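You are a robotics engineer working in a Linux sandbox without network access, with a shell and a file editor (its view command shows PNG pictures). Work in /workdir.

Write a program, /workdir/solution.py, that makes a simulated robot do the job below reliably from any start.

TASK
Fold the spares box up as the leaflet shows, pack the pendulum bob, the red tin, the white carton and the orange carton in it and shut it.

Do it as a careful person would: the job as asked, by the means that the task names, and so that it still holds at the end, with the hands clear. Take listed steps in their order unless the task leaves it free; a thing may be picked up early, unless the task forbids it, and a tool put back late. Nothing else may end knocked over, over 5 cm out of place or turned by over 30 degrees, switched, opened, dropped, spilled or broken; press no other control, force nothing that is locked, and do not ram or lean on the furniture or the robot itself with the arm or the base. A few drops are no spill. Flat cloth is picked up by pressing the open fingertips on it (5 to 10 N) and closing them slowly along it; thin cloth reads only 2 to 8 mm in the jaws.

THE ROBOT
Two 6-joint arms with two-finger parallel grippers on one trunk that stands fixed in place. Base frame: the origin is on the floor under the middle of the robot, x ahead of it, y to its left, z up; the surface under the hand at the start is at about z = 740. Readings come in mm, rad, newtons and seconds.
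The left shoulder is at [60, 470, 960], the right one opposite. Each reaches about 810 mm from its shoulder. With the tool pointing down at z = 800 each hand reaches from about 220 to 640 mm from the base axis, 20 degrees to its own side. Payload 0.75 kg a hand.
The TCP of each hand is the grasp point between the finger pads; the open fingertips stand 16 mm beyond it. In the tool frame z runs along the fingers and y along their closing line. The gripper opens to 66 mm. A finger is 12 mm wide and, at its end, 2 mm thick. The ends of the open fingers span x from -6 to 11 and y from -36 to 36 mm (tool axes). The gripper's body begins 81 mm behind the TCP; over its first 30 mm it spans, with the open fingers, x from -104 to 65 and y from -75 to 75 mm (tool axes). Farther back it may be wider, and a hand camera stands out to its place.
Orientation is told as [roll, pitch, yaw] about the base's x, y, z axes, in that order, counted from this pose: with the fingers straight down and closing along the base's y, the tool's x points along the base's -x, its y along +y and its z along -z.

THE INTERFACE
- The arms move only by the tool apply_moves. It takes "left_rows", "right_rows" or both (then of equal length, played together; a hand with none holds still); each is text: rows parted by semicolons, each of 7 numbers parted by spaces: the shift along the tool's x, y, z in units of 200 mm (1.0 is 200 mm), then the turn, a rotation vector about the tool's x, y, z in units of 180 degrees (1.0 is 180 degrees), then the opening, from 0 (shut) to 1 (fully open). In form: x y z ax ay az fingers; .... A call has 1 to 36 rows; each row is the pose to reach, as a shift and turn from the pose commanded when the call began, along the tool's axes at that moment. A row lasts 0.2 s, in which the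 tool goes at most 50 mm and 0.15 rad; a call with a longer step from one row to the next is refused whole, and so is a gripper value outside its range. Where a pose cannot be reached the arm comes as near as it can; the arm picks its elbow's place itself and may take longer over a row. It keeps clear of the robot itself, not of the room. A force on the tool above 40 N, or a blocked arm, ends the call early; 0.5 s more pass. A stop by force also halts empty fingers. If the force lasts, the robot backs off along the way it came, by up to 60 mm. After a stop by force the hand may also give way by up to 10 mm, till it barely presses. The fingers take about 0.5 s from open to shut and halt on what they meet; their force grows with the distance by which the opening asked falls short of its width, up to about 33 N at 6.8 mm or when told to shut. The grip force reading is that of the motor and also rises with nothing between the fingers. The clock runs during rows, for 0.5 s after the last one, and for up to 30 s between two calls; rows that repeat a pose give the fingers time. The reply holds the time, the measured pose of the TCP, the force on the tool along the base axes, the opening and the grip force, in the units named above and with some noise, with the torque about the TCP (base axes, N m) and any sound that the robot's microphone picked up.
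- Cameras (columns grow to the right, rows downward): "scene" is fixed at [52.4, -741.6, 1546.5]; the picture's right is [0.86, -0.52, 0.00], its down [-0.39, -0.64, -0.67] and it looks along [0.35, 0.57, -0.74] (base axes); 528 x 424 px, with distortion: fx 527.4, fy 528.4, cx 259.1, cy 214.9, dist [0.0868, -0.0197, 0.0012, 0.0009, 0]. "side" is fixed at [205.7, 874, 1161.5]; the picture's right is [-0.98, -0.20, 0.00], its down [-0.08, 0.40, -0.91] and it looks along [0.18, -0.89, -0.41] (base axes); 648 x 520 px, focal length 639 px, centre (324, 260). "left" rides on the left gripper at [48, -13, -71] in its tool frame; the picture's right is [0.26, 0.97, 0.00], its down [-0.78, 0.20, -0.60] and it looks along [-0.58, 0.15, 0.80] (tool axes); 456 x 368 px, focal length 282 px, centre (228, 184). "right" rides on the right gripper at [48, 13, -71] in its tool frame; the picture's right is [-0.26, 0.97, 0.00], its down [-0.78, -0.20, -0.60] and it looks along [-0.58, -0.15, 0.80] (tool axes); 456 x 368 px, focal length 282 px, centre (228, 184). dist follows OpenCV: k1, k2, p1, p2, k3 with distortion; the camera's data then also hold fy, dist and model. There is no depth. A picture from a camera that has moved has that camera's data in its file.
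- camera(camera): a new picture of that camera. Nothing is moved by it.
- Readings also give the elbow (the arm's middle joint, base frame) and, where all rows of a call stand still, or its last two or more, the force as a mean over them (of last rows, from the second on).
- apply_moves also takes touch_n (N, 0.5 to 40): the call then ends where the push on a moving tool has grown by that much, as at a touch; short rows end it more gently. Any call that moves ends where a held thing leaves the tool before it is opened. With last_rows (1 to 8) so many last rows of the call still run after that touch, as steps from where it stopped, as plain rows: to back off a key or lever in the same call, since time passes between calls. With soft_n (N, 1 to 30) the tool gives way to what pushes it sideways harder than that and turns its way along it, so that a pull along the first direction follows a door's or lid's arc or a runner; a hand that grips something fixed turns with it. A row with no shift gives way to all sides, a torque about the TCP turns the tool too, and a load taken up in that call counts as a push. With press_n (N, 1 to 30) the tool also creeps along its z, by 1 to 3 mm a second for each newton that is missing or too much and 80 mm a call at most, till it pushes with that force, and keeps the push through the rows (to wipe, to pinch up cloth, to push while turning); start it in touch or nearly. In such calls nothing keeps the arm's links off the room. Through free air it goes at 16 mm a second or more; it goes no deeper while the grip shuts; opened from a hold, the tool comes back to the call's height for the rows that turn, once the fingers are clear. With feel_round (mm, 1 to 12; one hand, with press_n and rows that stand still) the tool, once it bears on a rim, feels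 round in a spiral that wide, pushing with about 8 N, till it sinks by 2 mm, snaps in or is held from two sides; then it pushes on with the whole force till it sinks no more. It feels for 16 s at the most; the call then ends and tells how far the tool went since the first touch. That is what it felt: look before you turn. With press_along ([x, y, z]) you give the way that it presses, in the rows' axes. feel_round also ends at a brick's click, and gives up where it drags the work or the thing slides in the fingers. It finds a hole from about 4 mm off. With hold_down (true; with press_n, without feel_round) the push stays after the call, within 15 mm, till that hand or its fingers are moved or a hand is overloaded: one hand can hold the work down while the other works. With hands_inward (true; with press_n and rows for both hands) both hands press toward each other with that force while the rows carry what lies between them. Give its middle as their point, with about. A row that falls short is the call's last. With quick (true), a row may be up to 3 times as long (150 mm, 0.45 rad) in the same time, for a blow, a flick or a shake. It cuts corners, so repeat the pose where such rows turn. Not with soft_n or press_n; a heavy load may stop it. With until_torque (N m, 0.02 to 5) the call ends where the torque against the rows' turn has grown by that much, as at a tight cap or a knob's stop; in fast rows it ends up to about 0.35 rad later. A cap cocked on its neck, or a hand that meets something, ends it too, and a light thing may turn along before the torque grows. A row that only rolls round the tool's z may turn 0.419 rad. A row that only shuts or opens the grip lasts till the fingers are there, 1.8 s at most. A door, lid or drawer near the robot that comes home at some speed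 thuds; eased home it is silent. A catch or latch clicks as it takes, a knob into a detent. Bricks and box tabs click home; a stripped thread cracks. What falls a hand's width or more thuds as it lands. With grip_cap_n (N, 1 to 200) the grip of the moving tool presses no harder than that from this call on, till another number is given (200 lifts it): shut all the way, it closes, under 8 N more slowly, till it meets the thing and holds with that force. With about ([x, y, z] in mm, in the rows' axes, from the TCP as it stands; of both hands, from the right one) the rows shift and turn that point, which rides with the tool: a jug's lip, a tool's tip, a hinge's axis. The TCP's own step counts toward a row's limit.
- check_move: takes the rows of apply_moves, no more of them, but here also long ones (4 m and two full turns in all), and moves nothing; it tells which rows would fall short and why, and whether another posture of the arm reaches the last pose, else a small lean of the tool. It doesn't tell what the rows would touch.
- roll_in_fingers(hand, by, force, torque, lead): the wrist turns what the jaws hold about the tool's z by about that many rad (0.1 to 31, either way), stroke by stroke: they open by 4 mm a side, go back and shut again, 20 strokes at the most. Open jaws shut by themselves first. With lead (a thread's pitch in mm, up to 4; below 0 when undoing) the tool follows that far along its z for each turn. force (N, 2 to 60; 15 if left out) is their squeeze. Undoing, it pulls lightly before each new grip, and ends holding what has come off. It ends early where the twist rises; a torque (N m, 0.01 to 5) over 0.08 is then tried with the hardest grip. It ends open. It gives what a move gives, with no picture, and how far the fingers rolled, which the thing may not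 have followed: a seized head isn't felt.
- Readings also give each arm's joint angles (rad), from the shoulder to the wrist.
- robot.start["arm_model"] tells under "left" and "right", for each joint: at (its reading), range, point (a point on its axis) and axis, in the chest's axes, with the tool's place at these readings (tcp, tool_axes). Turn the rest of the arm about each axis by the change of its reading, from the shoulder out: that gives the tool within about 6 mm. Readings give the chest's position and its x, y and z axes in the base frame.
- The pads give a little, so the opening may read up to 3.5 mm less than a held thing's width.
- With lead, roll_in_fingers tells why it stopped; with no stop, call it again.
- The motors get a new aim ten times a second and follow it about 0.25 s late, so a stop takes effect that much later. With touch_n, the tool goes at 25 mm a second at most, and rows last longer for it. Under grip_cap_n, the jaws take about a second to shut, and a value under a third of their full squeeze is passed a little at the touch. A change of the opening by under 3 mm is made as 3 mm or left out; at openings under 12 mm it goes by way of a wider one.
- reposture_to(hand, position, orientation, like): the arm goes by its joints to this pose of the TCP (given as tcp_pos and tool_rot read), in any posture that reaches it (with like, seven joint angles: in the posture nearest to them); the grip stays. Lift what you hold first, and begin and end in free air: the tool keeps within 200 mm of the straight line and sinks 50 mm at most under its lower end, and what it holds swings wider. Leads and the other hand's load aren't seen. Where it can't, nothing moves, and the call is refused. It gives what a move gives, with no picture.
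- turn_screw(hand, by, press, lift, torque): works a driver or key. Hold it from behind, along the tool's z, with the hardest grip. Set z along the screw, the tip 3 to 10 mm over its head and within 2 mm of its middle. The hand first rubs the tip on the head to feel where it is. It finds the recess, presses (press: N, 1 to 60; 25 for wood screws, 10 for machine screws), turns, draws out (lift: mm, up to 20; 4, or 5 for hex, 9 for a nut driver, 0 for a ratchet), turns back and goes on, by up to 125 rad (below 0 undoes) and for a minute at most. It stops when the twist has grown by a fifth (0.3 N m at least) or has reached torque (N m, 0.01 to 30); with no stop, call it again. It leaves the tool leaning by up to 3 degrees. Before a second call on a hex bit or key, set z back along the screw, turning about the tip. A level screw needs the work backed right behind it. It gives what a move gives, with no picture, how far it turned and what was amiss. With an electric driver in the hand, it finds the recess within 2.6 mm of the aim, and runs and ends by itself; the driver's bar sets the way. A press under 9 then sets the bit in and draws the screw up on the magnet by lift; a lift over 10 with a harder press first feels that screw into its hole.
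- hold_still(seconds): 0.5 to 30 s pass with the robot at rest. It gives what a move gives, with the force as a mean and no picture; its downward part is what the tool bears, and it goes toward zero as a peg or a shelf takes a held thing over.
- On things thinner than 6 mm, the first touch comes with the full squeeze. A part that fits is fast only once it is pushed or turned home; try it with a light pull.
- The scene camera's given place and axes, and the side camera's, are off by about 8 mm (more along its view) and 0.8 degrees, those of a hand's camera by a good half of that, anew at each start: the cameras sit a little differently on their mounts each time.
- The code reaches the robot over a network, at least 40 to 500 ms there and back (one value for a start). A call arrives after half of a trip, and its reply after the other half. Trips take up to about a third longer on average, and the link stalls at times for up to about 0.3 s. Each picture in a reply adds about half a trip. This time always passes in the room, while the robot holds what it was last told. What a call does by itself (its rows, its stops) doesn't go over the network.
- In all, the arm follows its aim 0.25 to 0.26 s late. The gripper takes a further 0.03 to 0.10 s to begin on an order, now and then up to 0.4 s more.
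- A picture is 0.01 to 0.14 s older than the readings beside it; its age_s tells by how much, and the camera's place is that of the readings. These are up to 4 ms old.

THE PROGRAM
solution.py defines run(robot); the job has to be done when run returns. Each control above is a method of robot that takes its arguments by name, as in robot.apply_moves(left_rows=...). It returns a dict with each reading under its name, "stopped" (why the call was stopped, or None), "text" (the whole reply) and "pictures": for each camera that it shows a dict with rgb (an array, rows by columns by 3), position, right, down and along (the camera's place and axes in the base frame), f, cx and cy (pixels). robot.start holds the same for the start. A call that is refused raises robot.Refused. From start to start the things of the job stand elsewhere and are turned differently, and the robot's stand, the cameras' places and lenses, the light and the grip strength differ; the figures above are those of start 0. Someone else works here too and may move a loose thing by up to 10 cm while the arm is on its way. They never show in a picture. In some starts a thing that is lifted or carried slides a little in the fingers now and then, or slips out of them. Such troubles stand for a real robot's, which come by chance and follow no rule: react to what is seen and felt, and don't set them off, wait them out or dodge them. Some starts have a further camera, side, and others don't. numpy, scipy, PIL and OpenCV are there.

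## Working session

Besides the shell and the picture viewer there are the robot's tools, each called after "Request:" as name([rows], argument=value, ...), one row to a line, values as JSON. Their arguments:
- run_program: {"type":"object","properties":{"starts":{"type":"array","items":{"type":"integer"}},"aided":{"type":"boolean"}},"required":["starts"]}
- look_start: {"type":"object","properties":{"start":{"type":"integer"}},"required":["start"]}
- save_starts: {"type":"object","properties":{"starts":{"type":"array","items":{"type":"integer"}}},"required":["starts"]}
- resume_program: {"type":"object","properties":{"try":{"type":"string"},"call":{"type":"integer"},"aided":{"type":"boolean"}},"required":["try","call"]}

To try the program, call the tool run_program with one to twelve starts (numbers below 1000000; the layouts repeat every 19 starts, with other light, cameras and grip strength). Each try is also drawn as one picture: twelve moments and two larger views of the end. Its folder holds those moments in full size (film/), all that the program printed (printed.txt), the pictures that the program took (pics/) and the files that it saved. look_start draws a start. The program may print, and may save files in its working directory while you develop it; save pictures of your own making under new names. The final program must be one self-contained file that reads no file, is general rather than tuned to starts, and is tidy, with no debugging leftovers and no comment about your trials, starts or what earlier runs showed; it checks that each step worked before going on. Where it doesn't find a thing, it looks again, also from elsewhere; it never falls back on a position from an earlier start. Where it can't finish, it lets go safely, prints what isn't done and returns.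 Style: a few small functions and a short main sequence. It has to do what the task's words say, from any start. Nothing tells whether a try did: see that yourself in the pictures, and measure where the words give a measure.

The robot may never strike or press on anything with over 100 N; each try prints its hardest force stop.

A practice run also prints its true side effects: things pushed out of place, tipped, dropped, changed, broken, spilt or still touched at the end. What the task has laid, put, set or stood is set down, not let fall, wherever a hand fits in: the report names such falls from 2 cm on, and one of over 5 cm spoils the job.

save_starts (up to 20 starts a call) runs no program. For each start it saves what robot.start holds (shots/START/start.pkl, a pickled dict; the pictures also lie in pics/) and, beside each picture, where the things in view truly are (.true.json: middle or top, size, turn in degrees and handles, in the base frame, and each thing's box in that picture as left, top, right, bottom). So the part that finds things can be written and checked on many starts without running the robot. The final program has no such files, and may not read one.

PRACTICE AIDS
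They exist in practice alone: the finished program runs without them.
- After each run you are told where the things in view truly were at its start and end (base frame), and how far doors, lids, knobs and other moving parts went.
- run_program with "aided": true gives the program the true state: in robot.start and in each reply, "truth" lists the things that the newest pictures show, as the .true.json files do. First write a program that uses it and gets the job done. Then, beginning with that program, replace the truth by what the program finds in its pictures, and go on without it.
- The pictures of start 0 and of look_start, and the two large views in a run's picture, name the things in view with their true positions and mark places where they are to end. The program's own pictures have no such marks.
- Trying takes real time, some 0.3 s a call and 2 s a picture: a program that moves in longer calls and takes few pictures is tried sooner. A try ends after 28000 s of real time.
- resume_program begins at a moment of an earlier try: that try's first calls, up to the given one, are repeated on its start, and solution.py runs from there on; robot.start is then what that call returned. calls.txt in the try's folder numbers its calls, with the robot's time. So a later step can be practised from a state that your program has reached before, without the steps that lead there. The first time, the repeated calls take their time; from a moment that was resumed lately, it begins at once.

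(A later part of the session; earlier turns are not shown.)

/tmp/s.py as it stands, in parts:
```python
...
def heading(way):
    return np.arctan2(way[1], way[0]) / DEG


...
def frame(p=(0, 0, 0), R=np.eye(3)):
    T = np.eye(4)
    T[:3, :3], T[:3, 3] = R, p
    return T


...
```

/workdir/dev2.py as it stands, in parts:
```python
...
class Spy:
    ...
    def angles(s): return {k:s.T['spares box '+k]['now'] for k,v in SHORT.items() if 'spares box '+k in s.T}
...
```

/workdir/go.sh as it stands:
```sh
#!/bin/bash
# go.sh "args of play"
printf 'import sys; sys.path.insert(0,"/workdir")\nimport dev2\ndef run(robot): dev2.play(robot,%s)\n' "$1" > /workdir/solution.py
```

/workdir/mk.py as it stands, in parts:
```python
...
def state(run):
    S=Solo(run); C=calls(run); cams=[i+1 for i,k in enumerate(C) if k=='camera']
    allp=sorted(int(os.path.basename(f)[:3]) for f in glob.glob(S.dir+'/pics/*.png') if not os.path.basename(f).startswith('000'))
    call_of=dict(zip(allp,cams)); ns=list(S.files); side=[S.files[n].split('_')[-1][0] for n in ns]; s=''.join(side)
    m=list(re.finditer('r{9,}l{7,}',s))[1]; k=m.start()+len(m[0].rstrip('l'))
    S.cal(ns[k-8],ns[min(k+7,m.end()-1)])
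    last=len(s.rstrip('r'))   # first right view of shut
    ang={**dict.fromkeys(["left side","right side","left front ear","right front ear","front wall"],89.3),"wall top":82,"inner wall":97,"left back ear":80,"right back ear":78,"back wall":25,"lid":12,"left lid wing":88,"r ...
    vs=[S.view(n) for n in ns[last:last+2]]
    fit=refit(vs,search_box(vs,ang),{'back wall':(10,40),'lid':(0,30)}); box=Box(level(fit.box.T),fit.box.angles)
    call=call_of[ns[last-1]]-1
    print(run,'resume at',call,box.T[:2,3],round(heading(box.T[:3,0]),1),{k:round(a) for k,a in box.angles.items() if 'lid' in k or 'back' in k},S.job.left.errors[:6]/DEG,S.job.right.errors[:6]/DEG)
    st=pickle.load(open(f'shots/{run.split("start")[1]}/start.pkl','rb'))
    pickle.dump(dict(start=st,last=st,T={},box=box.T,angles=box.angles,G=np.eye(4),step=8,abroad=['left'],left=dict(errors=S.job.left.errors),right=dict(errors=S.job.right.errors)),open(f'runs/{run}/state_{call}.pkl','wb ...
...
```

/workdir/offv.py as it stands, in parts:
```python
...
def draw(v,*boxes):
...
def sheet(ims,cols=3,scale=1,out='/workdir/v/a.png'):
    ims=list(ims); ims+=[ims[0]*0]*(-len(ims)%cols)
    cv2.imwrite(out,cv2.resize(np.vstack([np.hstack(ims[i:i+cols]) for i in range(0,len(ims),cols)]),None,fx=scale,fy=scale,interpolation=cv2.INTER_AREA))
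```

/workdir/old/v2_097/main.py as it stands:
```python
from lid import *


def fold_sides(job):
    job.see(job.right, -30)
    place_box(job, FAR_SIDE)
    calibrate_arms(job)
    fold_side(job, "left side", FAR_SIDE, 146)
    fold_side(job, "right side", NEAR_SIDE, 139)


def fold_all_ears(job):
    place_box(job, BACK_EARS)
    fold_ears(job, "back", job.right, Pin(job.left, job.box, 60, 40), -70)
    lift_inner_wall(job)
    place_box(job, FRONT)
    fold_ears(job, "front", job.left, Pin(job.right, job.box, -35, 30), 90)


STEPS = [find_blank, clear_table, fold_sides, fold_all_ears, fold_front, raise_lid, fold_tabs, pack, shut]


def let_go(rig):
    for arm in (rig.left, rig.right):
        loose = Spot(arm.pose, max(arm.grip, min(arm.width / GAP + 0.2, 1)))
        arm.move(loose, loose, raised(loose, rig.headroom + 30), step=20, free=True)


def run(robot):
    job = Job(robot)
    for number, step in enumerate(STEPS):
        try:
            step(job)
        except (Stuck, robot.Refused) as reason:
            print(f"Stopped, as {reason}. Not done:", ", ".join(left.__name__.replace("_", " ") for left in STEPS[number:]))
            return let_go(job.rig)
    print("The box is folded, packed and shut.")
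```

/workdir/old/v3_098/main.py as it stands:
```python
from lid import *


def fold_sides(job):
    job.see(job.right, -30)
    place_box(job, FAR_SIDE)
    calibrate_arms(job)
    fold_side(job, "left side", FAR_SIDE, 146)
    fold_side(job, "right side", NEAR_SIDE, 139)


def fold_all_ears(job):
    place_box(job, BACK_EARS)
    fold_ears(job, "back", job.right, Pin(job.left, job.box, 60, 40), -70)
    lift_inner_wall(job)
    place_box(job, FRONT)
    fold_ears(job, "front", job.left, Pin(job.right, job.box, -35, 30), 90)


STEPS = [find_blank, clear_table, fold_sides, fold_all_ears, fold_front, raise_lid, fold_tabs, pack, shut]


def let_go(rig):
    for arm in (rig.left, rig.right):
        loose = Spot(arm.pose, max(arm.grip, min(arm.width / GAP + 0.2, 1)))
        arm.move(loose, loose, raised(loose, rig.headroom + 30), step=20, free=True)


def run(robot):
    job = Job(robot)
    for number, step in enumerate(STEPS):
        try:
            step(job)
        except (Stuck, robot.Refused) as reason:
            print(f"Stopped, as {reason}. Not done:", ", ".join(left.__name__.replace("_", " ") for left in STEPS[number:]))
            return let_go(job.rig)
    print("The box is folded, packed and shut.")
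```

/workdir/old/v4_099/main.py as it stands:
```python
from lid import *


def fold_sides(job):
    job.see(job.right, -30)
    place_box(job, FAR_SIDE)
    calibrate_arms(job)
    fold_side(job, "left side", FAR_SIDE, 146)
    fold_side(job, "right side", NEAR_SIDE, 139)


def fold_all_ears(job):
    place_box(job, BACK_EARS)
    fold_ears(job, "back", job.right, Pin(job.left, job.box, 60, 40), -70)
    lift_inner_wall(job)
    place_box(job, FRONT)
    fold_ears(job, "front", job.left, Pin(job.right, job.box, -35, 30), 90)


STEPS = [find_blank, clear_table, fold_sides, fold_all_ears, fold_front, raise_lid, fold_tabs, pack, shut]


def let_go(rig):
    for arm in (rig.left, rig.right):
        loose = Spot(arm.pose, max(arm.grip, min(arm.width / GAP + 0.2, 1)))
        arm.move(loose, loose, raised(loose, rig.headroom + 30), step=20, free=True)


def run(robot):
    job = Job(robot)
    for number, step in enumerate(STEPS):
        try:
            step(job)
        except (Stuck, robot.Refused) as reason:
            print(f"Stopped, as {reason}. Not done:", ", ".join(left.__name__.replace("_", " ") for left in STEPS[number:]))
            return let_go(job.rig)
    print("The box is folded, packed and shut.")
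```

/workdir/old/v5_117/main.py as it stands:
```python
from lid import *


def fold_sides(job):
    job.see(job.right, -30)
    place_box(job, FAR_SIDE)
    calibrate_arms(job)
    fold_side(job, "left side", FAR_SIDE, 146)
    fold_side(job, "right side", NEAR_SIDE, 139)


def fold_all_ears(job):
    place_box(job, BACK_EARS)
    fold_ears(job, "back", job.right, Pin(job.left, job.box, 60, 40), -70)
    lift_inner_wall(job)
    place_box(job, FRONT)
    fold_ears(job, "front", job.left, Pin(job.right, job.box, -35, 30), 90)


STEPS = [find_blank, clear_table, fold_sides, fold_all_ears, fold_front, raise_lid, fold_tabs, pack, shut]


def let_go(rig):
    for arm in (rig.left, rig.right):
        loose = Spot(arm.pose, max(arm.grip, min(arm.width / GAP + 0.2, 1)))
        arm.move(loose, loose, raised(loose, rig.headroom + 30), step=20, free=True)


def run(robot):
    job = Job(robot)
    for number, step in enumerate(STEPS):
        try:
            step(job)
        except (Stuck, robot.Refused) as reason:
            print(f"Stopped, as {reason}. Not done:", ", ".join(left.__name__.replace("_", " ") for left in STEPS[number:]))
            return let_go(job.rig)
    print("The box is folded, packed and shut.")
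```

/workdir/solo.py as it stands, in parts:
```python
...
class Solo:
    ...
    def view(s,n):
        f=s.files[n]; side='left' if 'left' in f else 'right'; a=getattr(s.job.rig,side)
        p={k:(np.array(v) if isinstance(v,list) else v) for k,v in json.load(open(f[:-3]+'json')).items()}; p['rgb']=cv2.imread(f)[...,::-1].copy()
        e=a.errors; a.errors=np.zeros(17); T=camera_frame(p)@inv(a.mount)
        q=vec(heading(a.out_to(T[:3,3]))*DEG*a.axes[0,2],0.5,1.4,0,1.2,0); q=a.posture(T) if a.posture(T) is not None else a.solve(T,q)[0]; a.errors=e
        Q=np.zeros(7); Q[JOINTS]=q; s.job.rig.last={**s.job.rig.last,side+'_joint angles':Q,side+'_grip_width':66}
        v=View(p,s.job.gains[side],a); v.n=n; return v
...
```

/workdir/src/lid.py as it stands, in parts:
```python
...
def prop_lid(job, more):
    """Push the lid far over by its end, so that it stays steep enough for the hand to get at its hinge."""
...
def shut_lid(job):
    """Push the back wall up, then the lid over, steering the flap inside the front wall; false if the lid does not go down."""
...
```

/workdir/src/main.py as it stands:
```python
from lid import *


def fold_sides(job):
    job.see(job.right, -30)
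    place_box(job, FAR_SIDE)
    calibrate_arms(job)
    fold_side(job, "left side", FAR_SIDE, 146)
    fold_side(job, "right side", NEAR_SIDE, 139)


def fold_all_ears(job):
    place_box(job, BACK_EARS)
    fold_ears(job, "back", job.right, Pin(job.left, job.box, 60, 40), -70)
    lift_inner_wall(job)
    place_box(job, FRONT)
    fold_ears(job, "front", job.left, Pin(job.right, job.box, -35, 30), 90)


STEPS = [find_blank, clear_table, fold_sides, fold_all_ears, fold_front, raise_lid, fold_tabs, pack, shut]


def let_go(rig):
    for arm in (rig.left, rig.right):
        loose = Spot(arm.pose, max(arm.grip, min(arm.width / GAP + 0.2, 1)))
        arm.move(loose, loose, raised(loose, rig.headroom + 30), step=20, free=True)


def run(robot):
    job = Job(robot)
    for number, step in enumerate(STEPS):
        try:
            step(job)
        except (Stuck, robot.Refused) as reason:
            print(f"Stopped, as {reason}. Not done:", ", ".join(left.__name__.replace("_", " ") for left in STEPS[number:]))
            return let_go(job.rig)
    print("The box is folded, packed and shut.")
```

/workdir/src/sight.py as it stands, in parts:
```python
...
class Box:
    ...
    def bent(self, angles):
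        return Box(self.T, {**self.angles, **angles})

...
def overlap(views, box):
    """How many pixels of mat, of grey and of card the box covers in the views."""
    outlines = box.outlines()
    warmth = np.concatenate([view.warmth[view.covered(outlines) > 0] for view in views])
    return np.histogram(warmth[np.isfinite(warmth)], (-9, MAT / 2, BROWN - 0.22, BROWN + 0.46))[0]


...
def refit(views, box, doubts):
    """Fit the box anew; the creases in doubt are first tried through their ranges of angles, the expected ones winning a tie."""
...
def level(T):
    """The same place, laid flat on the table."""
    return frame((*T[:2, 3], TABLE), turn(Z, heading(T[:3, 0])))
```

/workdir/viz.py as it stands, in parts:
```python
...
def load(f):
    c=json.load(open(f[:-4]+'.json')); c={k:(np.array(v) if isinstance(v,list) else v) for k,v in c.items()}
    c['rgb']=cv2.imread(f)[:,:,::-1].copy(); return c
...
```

```bash
cd /workdir; d=$(ls -d runs/* | tail -1); head -48 $d/log.txt | cut -c1-190; tail -3 $d/log.txt
```

```text
771 see [-1.2 -0.5 -0.1] n530 m0.1% box 368 45 -1 | RB=82(-4) LB=82 B=25 LID=6 LW=86(-3) RW=87(+4) FL=77
775  steady [ 4.  89.  44.2] [ 1.8 78.7 53.4] [-6  7 13] g 12.3 4.9 box 369 45 -1 | RB=82 LB=82 B~25 LID~6 LW~86 RW~87 FL~77
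779  push far [  6.8 -24.7 136.7] [-14.9 -24.8 136.9] [ -8 -10   1] g 20.1 0.0 box 369 44 -1 | RB~82 LB~82 B=90 LID=37 LW=86 RW=87 FL=77
788 see [-1.8 -0.6 -0.2] n507 m0.3% box 369 44 -1 | RB=86(-8) LB=86(-4) B=45 LID=19 LW=86 RW=87(+4) FL=77
792  steady [ 4.8 89.9 44.3] [ 2.7 79.9 53.2] [-2  7 12] g 12.0 2.8 box 369 43 -1 | RB=86 LB=86 B~45 LID~19 LW~86 RW~87 FL~77
796  push (58, 36, 24) [  12.8 -116.4   65.4] [  -8.3 -116.3   65.5] [ 1 -1 -8] g 19.5 0.1 box 369 43 -1 | RB=88 LB=88 B=65 LID=19 LW=86 RW~87 FL~77
798  push (75, 34, 20) [ 11.7 -97.   69.5] [ -9.4 -96.9  69.6] [-6 -7  3] g 19.5 0.0 box 369 43 -1 | RB=89 LB=89 B=80 LID=21 LW~86 RW=87 FL~77
800  push (90, 36, 20) [  9.6 -79.4  69.2] [-11.5 -79.4  69.3] [-5 -8  5] g 19.5 0.1 box 369 43 -1 | RB=90 LB=90 B=90 LID=30 LW~86 RW=87 FL~77
802  push (90, 44, 24) [ 10.3 -76.4  67.5] [-10.8 -76.4  67.6] [-5 -8 -1] g 19.5 0.0 box 370 43 -1 | RB=90 LB=90 B=90 LID=38 LW~86 RW=87 FL~77
804  push (90, 50, 42) [ 14.7 -63.   76.7] [ -6.4 -62.8  76.8] [-5 -7  0] g 19.5 0.1 box 370 43 -1 | RB=90 LB=90 B=90 LID=46 LW~86 RW~87 FL=77
806  push (90, 58, 55) [ 15.4 -49.3  80.1] [ -5.7 -49.1  80.4] [ -8 -11   4] g 19.5 0.1 box 370 43 -1 | RB=90 LB=90 B=90 LID=54 LW~86 RW~87 FL=77
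808  push (90, 58, 75) [ 15.  -31.   90.7] [ -6.1 -30.8  90.8] [ -8 -12   2] g 19.5 0.1 box 370 43 -1 | RB~90 LB~90 B=90 LID=56 LW=87 RW=87 FL=77
810  push (90, 60, 95) [ 15.8 -12.7  98.2] [ -5.3 -12.4  98.3] [ -8 -12   2] g 19.5 0.0 box 370 43 -1 | RB~90 LB~90 B=90 LID=58 LW=87 RW=87 FL=77
812  push (90, 62, 92) [ 15.2 -11.3  96.2] [ -5.9 -11.1  96.2] [ 0 -1  6] g 19.5 0.0 box 370 43 -1 | RB~90 LB~90 B=90 LID=60 LW=87 RW=87 FL=77
816  tuck [ 2.3 66.4 90.9] [ 2.4 65.1 91.8] [-8  9  4] g 0.0 22.7 box 370 43 -1 | RB~90 LB~90 B=90 LID=67 LW=87 RW=87 FL=110
818  tucked [ 2.1 72.2 58.4] [ 2.1 70.9 59.3] [1 0 4] g 0.0 23.3 box 370 43 -1 | RB~90 LB~90 B=87 LID=85 LW=88 RW=88 FL=104
822  pressed [14.4  1.6 53.1] [-6.7  1.6 53.2] [-2 -3  6] g 19.5 0.4 box 370 43 -1 | RB~90 LB=92 B=89 LID=93 LW=88 RW=88 FL=88
824  pressed [13.9  1.6 51.7] [-7.2  1.6 51.7] [-4 -4  8] g 19.5 0.4 box 370 43 -1 | RB~90 LB=91 B=89 LID=93 LW=88 RW=88 FL=87
826  pressed [14.5  0.6 51.4] [-6.6  0.6 51.5] [ 1  0 11] g 19.5 0.1 box 370 43 -1 | RB~90 LB=91 B=89 LID=94 LW=88 RW=88 FL=86
834 see [-2.2 -0.8 -0.3] n501 m0.2% box 370 43 -1 | RB=90(-8) LB=90(-4) B=89 LID=94 LW=88(-3) RW=88(+3) FL~86(-9)
== shut done at call 835, 2080 s, real 116 s cpu 3
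826  pressed [14.5  0.6 51.4] [-6.6  0.6 51.5] [ 1  0 11] g 19.5 0.1 box 370 43 -1 | RB~90 LB=91 B=89 LID=94 LW=88 RW=88 FL=86
834 see [-2.2 -0.8 -0.3] n501 m0.2% box 370 43 -1 | RB=90(-8) LB=90(-4) B=89 LID=94 LW=88(-3) RW=88(+3) FL~86(-9)
== shut done at call 835, 2080 s, real 116 s cpu 3
```

```bash
cd /workdir && cat > t33.py <<'E'
from solo import *
S=Solo('123_start229'); st=pickle.load(open('runs/123_start229/state_766.pkl','rb'))
S.job.left.errors=st['left']['errors']; S.job.right.errors=st['right']['errors']; box=Box(st['box'],st['angles'])
out=[]
for ns,d in (((830,832),{}),((846,848),{"back wall": (10, 40, 64), "lid": (10, 30, 64)}),*[(p,{"back wall": (20, 52, 90), "lid": (20, 54, 95)}) for p in ((877,879),(907,909),(938,940),(969,971),(999,1001))]):
    if ns[1] not in S.files: S.files[ns[1]]=glob.glob(S.dir+'/pics/%d_right.png'%ns[1])[0]
    vs=[S.view(n) for n in ns]
    box=box.bent({k:a[1] for k,a in d.items()})
    fit=refit(vs,box,{k:a[::2] for k,a in d.items()}); box=Box(level(fit.box.T),fit.box.angles)
    print(ns,box.T[:2,3],round(heading(box.T[:3,0]),1),{k:round(a) for k,a in box.angles.items() if 'lid' in k or 'back' in k},sum(fit.matched.values()),overlap(vs,box))
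    out+=[draw(v,box) for v in vs]
sheet(out[:12],4,0.9)
E
sed -i 's/int(os.path.basename(f)\[:3\])/int(os.path.basename(f).split("_")[0])/' solo.py mk.py; python3 t33.py;  sed -n '766,815p' runs/123_start229/calls.txt | awk '{printf "%s:%s:%s ", $1,$2,substr($4,1,3)}'; echo; grep -v camera runs/125_start229/calls.txt | tail -62 | awk '{printf "%s:%s:%s ", $1,$2,substr($4,1,3)}'
```

```text
(830, 832) [367.3  45.1] -1.2 {'left back ear': 80, 'right back ear': 78, 'back wall': 25, 'lid': 6, 'left lid wing': 86, 'right lid wing': 89, 'lid flap': 78} 534 [   13  4038 85481]
(846, 848) [368.8  42.4] -1.4 {'left back ear': 81, 'right back ear': 78, 'back wall': 45, 'lid': 19, 'left lid wing': 86, 'right lid wing': 90, 'lid flap': 76} 567 [    2  3553 53586]
(877, 879) [377.6  49.7] -1.2 {'left back ear': 81, 'right back ear': 78, 'back wall': 43, 'lid': 47, 'left lid wing': 86, 'right lid wing': 88, 'lid flap': 76} 580 [   69  2736 52165]
(907, 909) [384.9  60.9] -1.5 {'left back ear': 81, 'right back ear': 78, 'back wall': 41, 'lid': 51, 'left lid wing': 85, 'right lid wing': 88, 'lid flap': 76} 568 [   27  1751 47703]
(938, 940) [391.9  70.1] -1.5 {'left back ear': 81, 'right back ear': 78, 'back wall': 41, 'lid': 51, 'left lid wing': 85, 'right lid wing': 88, 'lid flap': 76} 575 [   23  1504 47802]
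(969, 971) [400.3  80.1] -1.1 {'left back ear': 81, 'right back ear': 78, 'back wall': 41, 'lid': 51, 'left lid wing': 84, 'right lid wing': 89, 'lid flap': 75} 549 [   47  1484 47781]
(999, 1001) [408.   87.1] -1.1 {'left back ear': 81, 'right back ear': 78, 'back wall': 44, 'lid': 49, 'left lid wing': 84, 'right lid wing': 88, 'lid flap': 77} 491 [   20  1350 45321]
766:1907.7:app 767:1907.9:cam 768:1911.2:app 769:1911.5:cam 770:1915.5:app 771:1919.1:app 772:1922.1:app 773:1926.8:app 774:1928.8:app 775:1936.7:app 776:1967.4:hol 777:1973.8:app 778:1975.1:app 779:1977.7:app 780:1981.7:app 781:1987.5:app 782:1987.7:cam 783:1991.0:app 784:1991.2:cam 785:1995.5:app 786:1999.5:app 787:2002.1:app 788:2007.9:app 789:2009.8:app 790:2011.5:app 791:2012.9:app 792:2014.4:app 793:2015.3:app 794:2016.9:app 795:2018.2:app 796:2019.6:app 797:2021.1:app 798:2022.0:app 799:2023.6:app 800:2026.8:app 801:2029.1:app 802:2032.3:app 803:2035.7:app 804:2037.1:app 805:2038.2:app 806:2039.2:app 807:2049.9:hol 808:2051.4:app 809:2053.0:app 810:2056.1:app 811:2061.1:app 812:2061.4:cam 813:2064.7:app 814:2064.9:cam 815:2069.9:app 
743:1855.8:app 745:1861.0:app 747:1864.7:app 749:1869.1:app 751:1873.4:app 753:1876.1:app 754:1879.7:app 755:1881.3:app 756:1886.1:app 757:1888.5:app 758:1890.6:app 759:1893.0:app 761:1896.1:app 763:1899.2:app 765:1903.1:app 766:1907.7:app 767:1909.1:app 768:1910.4:app 770:1914.2:app 772:1918.5:app 773:1922.1:app 774:1924.8:app 776:1929.9:app 777:1931.8:app 778:1939.6:app 780:1970.7:hol 781:1977.1:app 782:1978.6:app 783:1981.2:app 784:1985.2:app 785:1991.5:app 787:1995.0:app 789:1999.5:app 790:2003.4:app 791:2006.0:app 793:2012.1:app 794:2014.0:app 795:2015.8:app 797:2017.5:app 799:2019.3:app 801:2020.6:app 803:2022.3:app 805:2024.0:app 807:2025.6:app 809:2027.3:app 811:2028.5:app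 813:2030.5:app 814:2033.6:app 815:2036.0:app 817:2039.5:app 819:2043.2:app 820:2044.5:app 821:2045.7:app 823:2047.0:app 825:2048.2:app 827:2059.3:hol 828:2061.0:app 829:2062.6:app 830:2065.7:app 831:2070.3:app 833:2074.2:app 835:2080.0:app 
```

View /workdir/v/a.png

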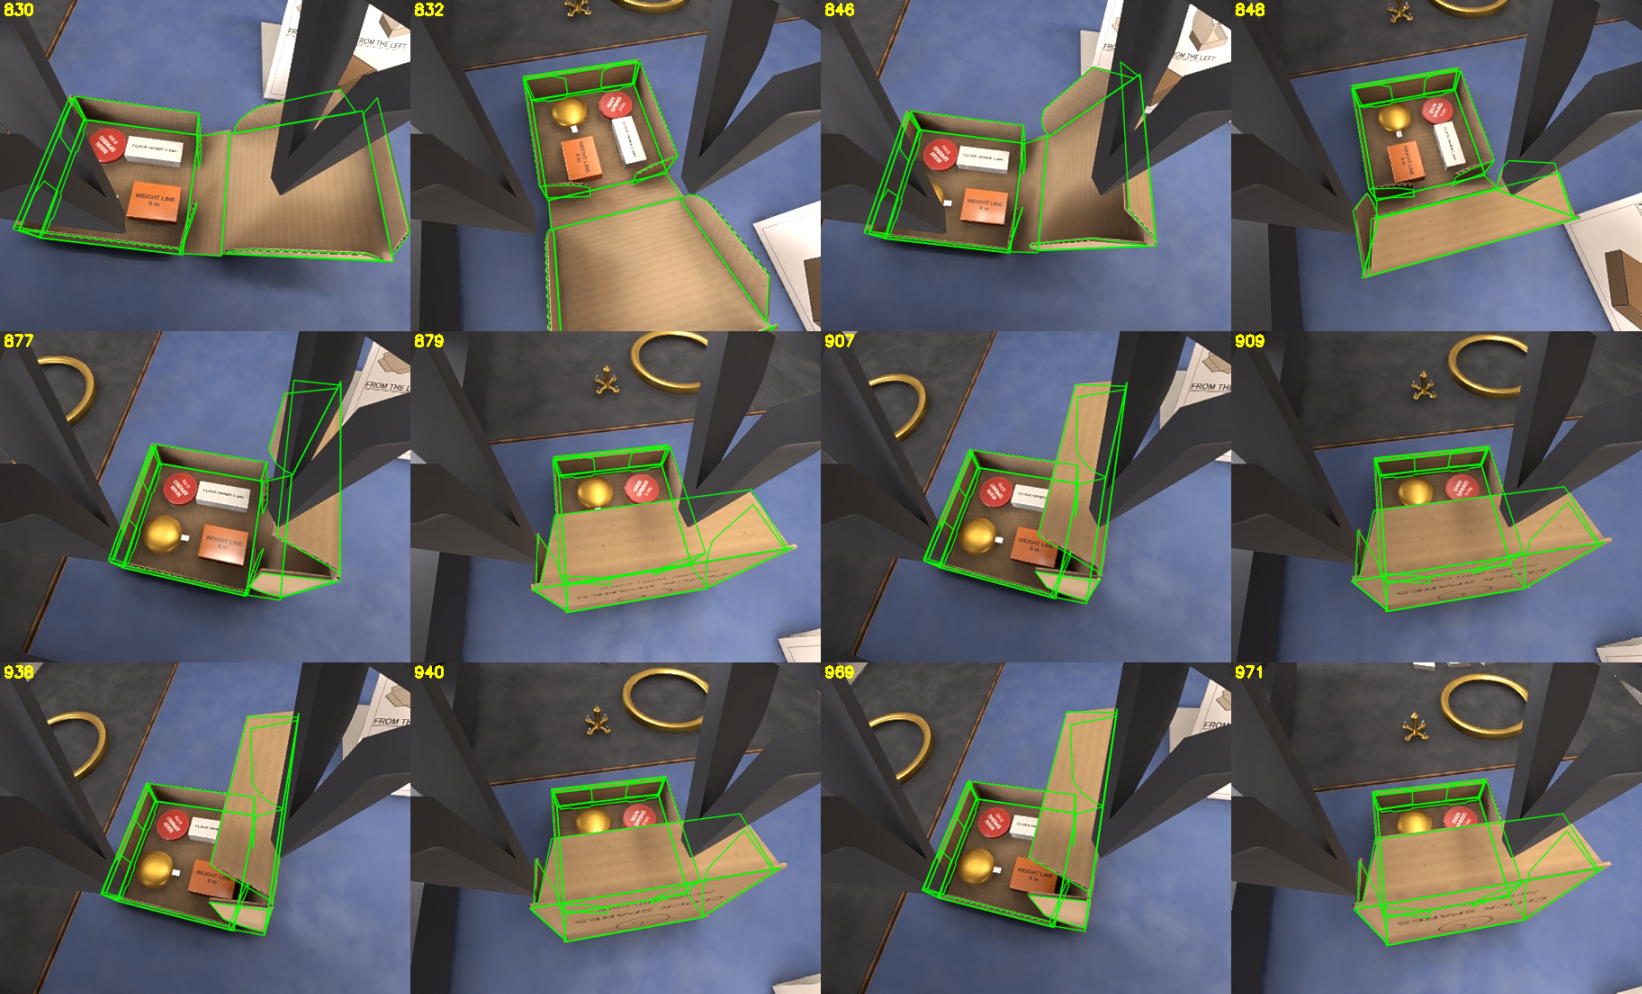

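```bash
cd /workdir && cat > exp.py <<'E'
from main import *
import os, fold, lid
def latch(job): pass
def once(job, shift=(0,0), dz=0):
    job.see(job.right, -100)
    prop_lid(job, 0)
    job.see(job.right, -100, {"back wall": (10, 40, 64), "lid": (10, 30, 64)})
    job.box = Box(frame((*shift, dz)) @ job.box.T, job.box.angles)
    print(shut_lid(job))
    job.see(job.right, 0, {"back wall": (20, 70, 90), "lid": (20, 70, 95)})
once.show='B LID LW RW FL LB RB'
def v(*a):
    f=lambda job: once(job,*a); f.show=once.show; f.__name__='shut'; return f
a=v(); b=v((1.5,-2)); c=v((0,0),4); d=v((0,0),-4); e=v((0,3))
E
./go.sh "until='shut',verbose=('shut',),resume=('123_start229',766),steps=['latch']*8+['b'],pics=False"
```

```text
(no output)
```

Request:
resume_program(try="123_start229", call=766, aided=true)

```text
start 229: the program ran to its end; ended at 2074 s after 55 calls; force stops 0; side effects: none; picture: runs/126_start229/film.png
truly, at the start (base frame, mm): spares box middle [284.0, -177.0, 741.0], turned 170.0 degrees; pendulum bob middle [260.0, 118.0, 749.0], turned 139.0 degrees; spares box inside top [284.0, -179.0, 743.0], turned 170.0 degrees; red tin middle [515.0, 25.0, 749.0], turned 68.0 degrees; white carton middle [407.0, 439.0, 749.0], turned -94.0 degrees; orange carton middle [442.0, 173.0, 750.0], turned 11.0 degrees; spares box left side middle [393.0, -197.0, 741.0], turned to 0.0 degrees (shut 90.0, open 0.0); spares box left front ear middle [413.0, -86.0, 741.0], turned to -0.0 degrees (shut 90.0, open 0.0); spares box front wall middle [303.0, -68.0, 741.0], turned to -0.0 degrees (shut 90.0, open 0.0); spares box wall top middle [308.0, -40.0, 741.0], turned to -0.0 degrees (shut 90.0, open 0.0); spares box inner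 wall middle [313.0, -13.0, 741.0], turned to -0.0 degrees (shut 90.0, open 0.0); spares box left back ear middle [374.0, -306.0, 741.0], turned to 0.0 degrees (shut 90.0, open 0.0); spares box back wall middle [264.0, -287.0, 741.0], turned to -0.0 degrees (shut 90.0, open 0.0); spares box right side middle [174.0, -158.0, 741.0], turned to 0.0 degrees (shut 90.0, open 0.0); spares box right front ear middle [194.0, -47.0, 741.0], turned to -0.0 degrees (shut 90.0, open 0.0); pendulum spider middle [402.0, 330.0, 765.0], turned -92.0 degrees
truly, at the end (base frame, mm): spares box middle [369.0, 43.0, 741.0], turned 179.0 degrees; white carton middle [409.0, 13.0, 752.0], turned -91.0 degrees; orange carton middle [336.0, 0.0, 753.0], turned -91.0 degrees; spares box lid middle [368.0, 36.0, 790.0], turned to 93.1 degrees (shut 90.0, open 0.0); pendulum spider middle [402.0, 330.0, 765.0], turned -92.0 degrees; spares box back wall middle [367.0, -44.0, 766.0], turned to 87.4 degrees (shut 90.0, open 0.0); spares box right back ear middle [308.0, -39.0, 766.0], turned to 89.4 degrees (shut 90.0, open 0.0); spares box right lid wing middle [286.0, 41.0, 771.0], turned to 87.9 degrees (shut 90.0, open 0.0); spares box left back ear middle [426.0, -41.0, 766.0], turned to 89.4 degrees (shut 90.0, open 0.0); spares box right side middle [282.0, 46.0, 766.0], turned to 89.6 degrees (shut 90.0, open 0.0); spares box left lid wing middle [451.0, 37.0, 771.0], turned to 87.9 degrees (shut 90.0, open 0.0); spares box wall top middle [371.0, 127.0, 791.0], turned to 86.1 degrees (shut 90.0, open 0.0); spares box left side middle [455.0, 41.0, 766.0], turned to 89.6 degrees (shut 90.0, open 0.0); spares box lid flap middle [370.0, 119.0, 769.0], turned to 86.6 degrees (shut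 90.0, open 0.0); spares box inner wall middle [371.0, 123.0, 767.0], turned to 93.1 degrees (shut 90.0, open 0.0); spares box front wall middle [371.0, 130.0, 766.0], turned to 89.4 degrees (shut 90.0, open 0.0)
truly, parts that move: spares box left side turns from 90 (shut) to 0 (open) degrees: 0 at the start, 0 to 89.6 on the way, 89.6 at the end; spares box left front ear turns from 90 (shut) to 0 (open) degrees: -0 at the start, -0 to -0 on the way, -0 at the end; spares box front wall turns from 90 (shut) to 0 (open) degrees: -0 at the start, -0 to 90.6 on the way, 89.4 at the end; spares box wall top turns from 90 (shut) to 0 (open) degrees: -0 at the start, -0 to 86.1 on the way, 86.1 at the end; spares box inner wall turns from 90 (shut) to 0 (open) degrees: -0 at the start, -0 to 95.2 on the way, 93.1 at the end; spares box left back ear turns from 90 (shut) to 0 (open) degrees: 0 at the start, 0 to 90.2 on the way, 89.4 at the end; spares box back wall turns from 90 (shut) to 0 (open) degrees: -0 at the start, -0 to 90.5 on the way, 87.4 at the end; spares box right side turns from 90 (shut) to 0 (open) degrees: 0 at the start, 0 to 89.6 on the way, 89.6 at the end
True
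```

```bash
cd /workdir; d=$(ls -d runs/* | tail -1); sed -E 's/ box [0-9]+ -?[0-9]+ -?[0-9]+ \| RB~.*//' $d/log.txt | cut -c1-170
```

```text
771 see [-1.1 -0.4 -0.1] n474 m0.1% box 368 45 -1 | RB=82(-4) LB=82 B=25 LID=6 LW=86(-4) RW=87(+4) FL=77
774  steady [ 4.9 90.4 44.5] [ 2.7 80.3 53.4] [-7  8 15] g 12.0 3.8 box 368 45 -1 | RB=82 LB=82 B=25 LID~6 LW~86 RW~87 FL~77
777  push far [  7.3 -24.9 137. ] [-14.4 -24.7 137.3] [ -9 -10   2] g 20.1 0.1
786 see [-0.4 -3.4 -0.2] n537 m0.1% box 369 44 -1 | RB=86(-7) LB=86(-4) B=45 LID=18 LW=86 RW=87(+5) FL=77
789  steady [ 4.6 91.3 43. ] [ 2.6 81.4 51.7] [-3  5 10] g 11.7 6.4 box 369 43 -1 | RB=86 LB=86 B=44 LID~18 LW~86 RW~87 FL~77
792  push (58, 36, 24) [  13.1 -115.9   65.4] [  -8.3 -115.8   65.5] [ 1 -1 -8] g 19.8 0.0 box 369 43 -1 | RB=87 LB=87 B=61 LID=18 LW=86 RW=87 FL~77
793  push (75, 34, 20) [ 11.9 -96.4  69.4] [ -9.5 -96.4  69.5] [-6 -6  2] g 19.8 0.1 box 369 43 -1 | RB=88 LB=88 B=76 LID=20 LW=86 RW=87 FL~77
794  push (90, 36, 20) [  9.1 -78.5  69.4] [-12.3 -78.5  69.5] [-6 -8  4] g 19.8 0.0 box 369 43 -1 | RB=90 LB=90 B=90 LID=23 LW=86 RW=87 FL~77
795  push (90, 44, 24) [ 10.5 -74.8  68.7] [-10.6 -74.8  68.8] [-5 -8  0] g 19.5 0.0 box 369 43 -1 | RB=90 LB=90 B=90 LID=32 LW=86 RW=87 FL~77
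796  push (90, 50, 42) [ 14.3 -62.4  77.9] [ -7.1 -62.2  78.2] [-3 -6 -1] g 19.8 0.3 box 369 43 -1 | RB=90 LB=90 B=90 LID=40 LW=86 RW=87 FL~77
797  push (90, 58, 55) [ 16.  -49.4  79.5] [ -5.4 -49.   79.8] [-4 -9  3] g 19.8 0.1 box 369 43 -1 | RB=90 LB=90 B=90 LID=51 LW=87 RW~87 FL=77
798  push (90, 58, 75) [ 15.2 -30.6  91.7] [ -6.2 -30.4  91.7] [ -8 -11   3] g 19.8 0.0
799  push (90, 60, 95) [ 15.  -12.7  97.7] [ -6.4 -12.5  97.8] [ -9 -11   1] g 19.8 0.1
800  push (90, 62, 92) [ 15.  -11.   96.8] [ -6.1 -10.9  96.8] [1 1 5] g 19.5 0.1
!! 801 STOP row 4 (left hand): the held thing left the tool
804  tuck [ 0.7 68.1 90.4] [ 0.7 66.8 91.4] [-7  8  3] g 0.0 26.0
805  tucked [-1.7 72.8 55.3] [-1.7 71.5 56.2] [1 3 5] g 0.0 25.7
808  pressed [10.1  3.9 54.4] [-11.3   3.8  54.4] [-3 -4  6] g 19.8 0.1
809  pressed [ 9.5  3.3 51.6] [-11.6   3.2  51.6] [-1 -1  6] g 19.5 0.0 box 369 44 -1 | RB=90 LB~90 B=89 LID=93 LW=88 RW=88 FL=87
810  pressed [ 9.8  2.7 51.6] [-11.3   2.5  51.6] [-3 -2  8] g 19.5 0.0 box 369 44 -1 | RB=90 LB~90 B=88 LID=94 LW=88 RW=88 FL=86
811  pressed [ 9.1  3.2 51.9] [-12.    3.   51.9] [-3 -3 12] g 19.5 0.0 box 369 44 -1 | RB=89 LB~90 B=88 LID=94 LW=88 RW=88 FL=86
812  pressed [ 9.3  3.1 51.7] [-11.8   2.9  51.7] [-3 -3 17] g 19.5 0.0 box 369 43 -1 | RB=89 LB~90 B=88 LID=94 LW=88 RW=88 FL=86
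813  pressed [ 9.5  3.3 52.1] [-11.6   3.1  52.2] [ 1  0 21] g 19.5 0.1 box 369 43 -1 | RB=89 LB~90 B=88 LID=94 LW=88 RW=88 FL=86
821 see [-1.9  0.5 -0.3] n532 m0.5% box 369 43 -1 | RB=89(-10) LB=89(-5) B=87 LID=93(-3) LW=88(-4) RW=88(+4) FL~87(-9)
== shut done at call 821, 2073 s, real 117 s cpu 2
```

```bash
cd /workdir; ls; wc -l src/*
```

```text
__pycache__
boxfit.py
build.py
c.sh
cal3.py
cal4.py
cal5.py
cal_fit.pkl
calan.py
calan2.py
colstat.py
counter
dev.py
dev2.py
e1.py
ed.py
errs.pkl
exp.py
fold.py
fran.py
go.sh
itemstat.py
kan.py
last.sh
layouts.py
logs.sh
mk.py
mont.py
off.py
offv.py
old
pics
rect1.py
rectall.py
reg.pkl
reg.py
reg2.pkl
reg2.py
runs
shots
solo.py
solution.py
src
start0
strip.py
t1.py
t10.py
t11.py
t12.py
t13.py
t14.py
t15.py
t16.py
t17.py
t18.py
t19.py
t2.py
t20.py
t21.py
t22.py
t23.py
t24.py
t25.py
t26.py
t27.py
t28.py
t29.py
t3.py
t30.py
t31.py
t32.py
t33.py
t4.py
t5.py
t6.py
t7.py
t8.py
t9.py
t_cal.py
t_search.py
t_things.py
tips.py
v
variants
viz.py
      0 src/__pycache__
    204 src/carry.py
    338 src/core.py
    472 src/fold.py
      1 src/head.txt
    175 src/lid.py
     77 src/look.py
     37 src/main.py
    289 src/sight.py
     84 src/things.py
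   1677 totalwc: src/__pycache__: Is a directory
```

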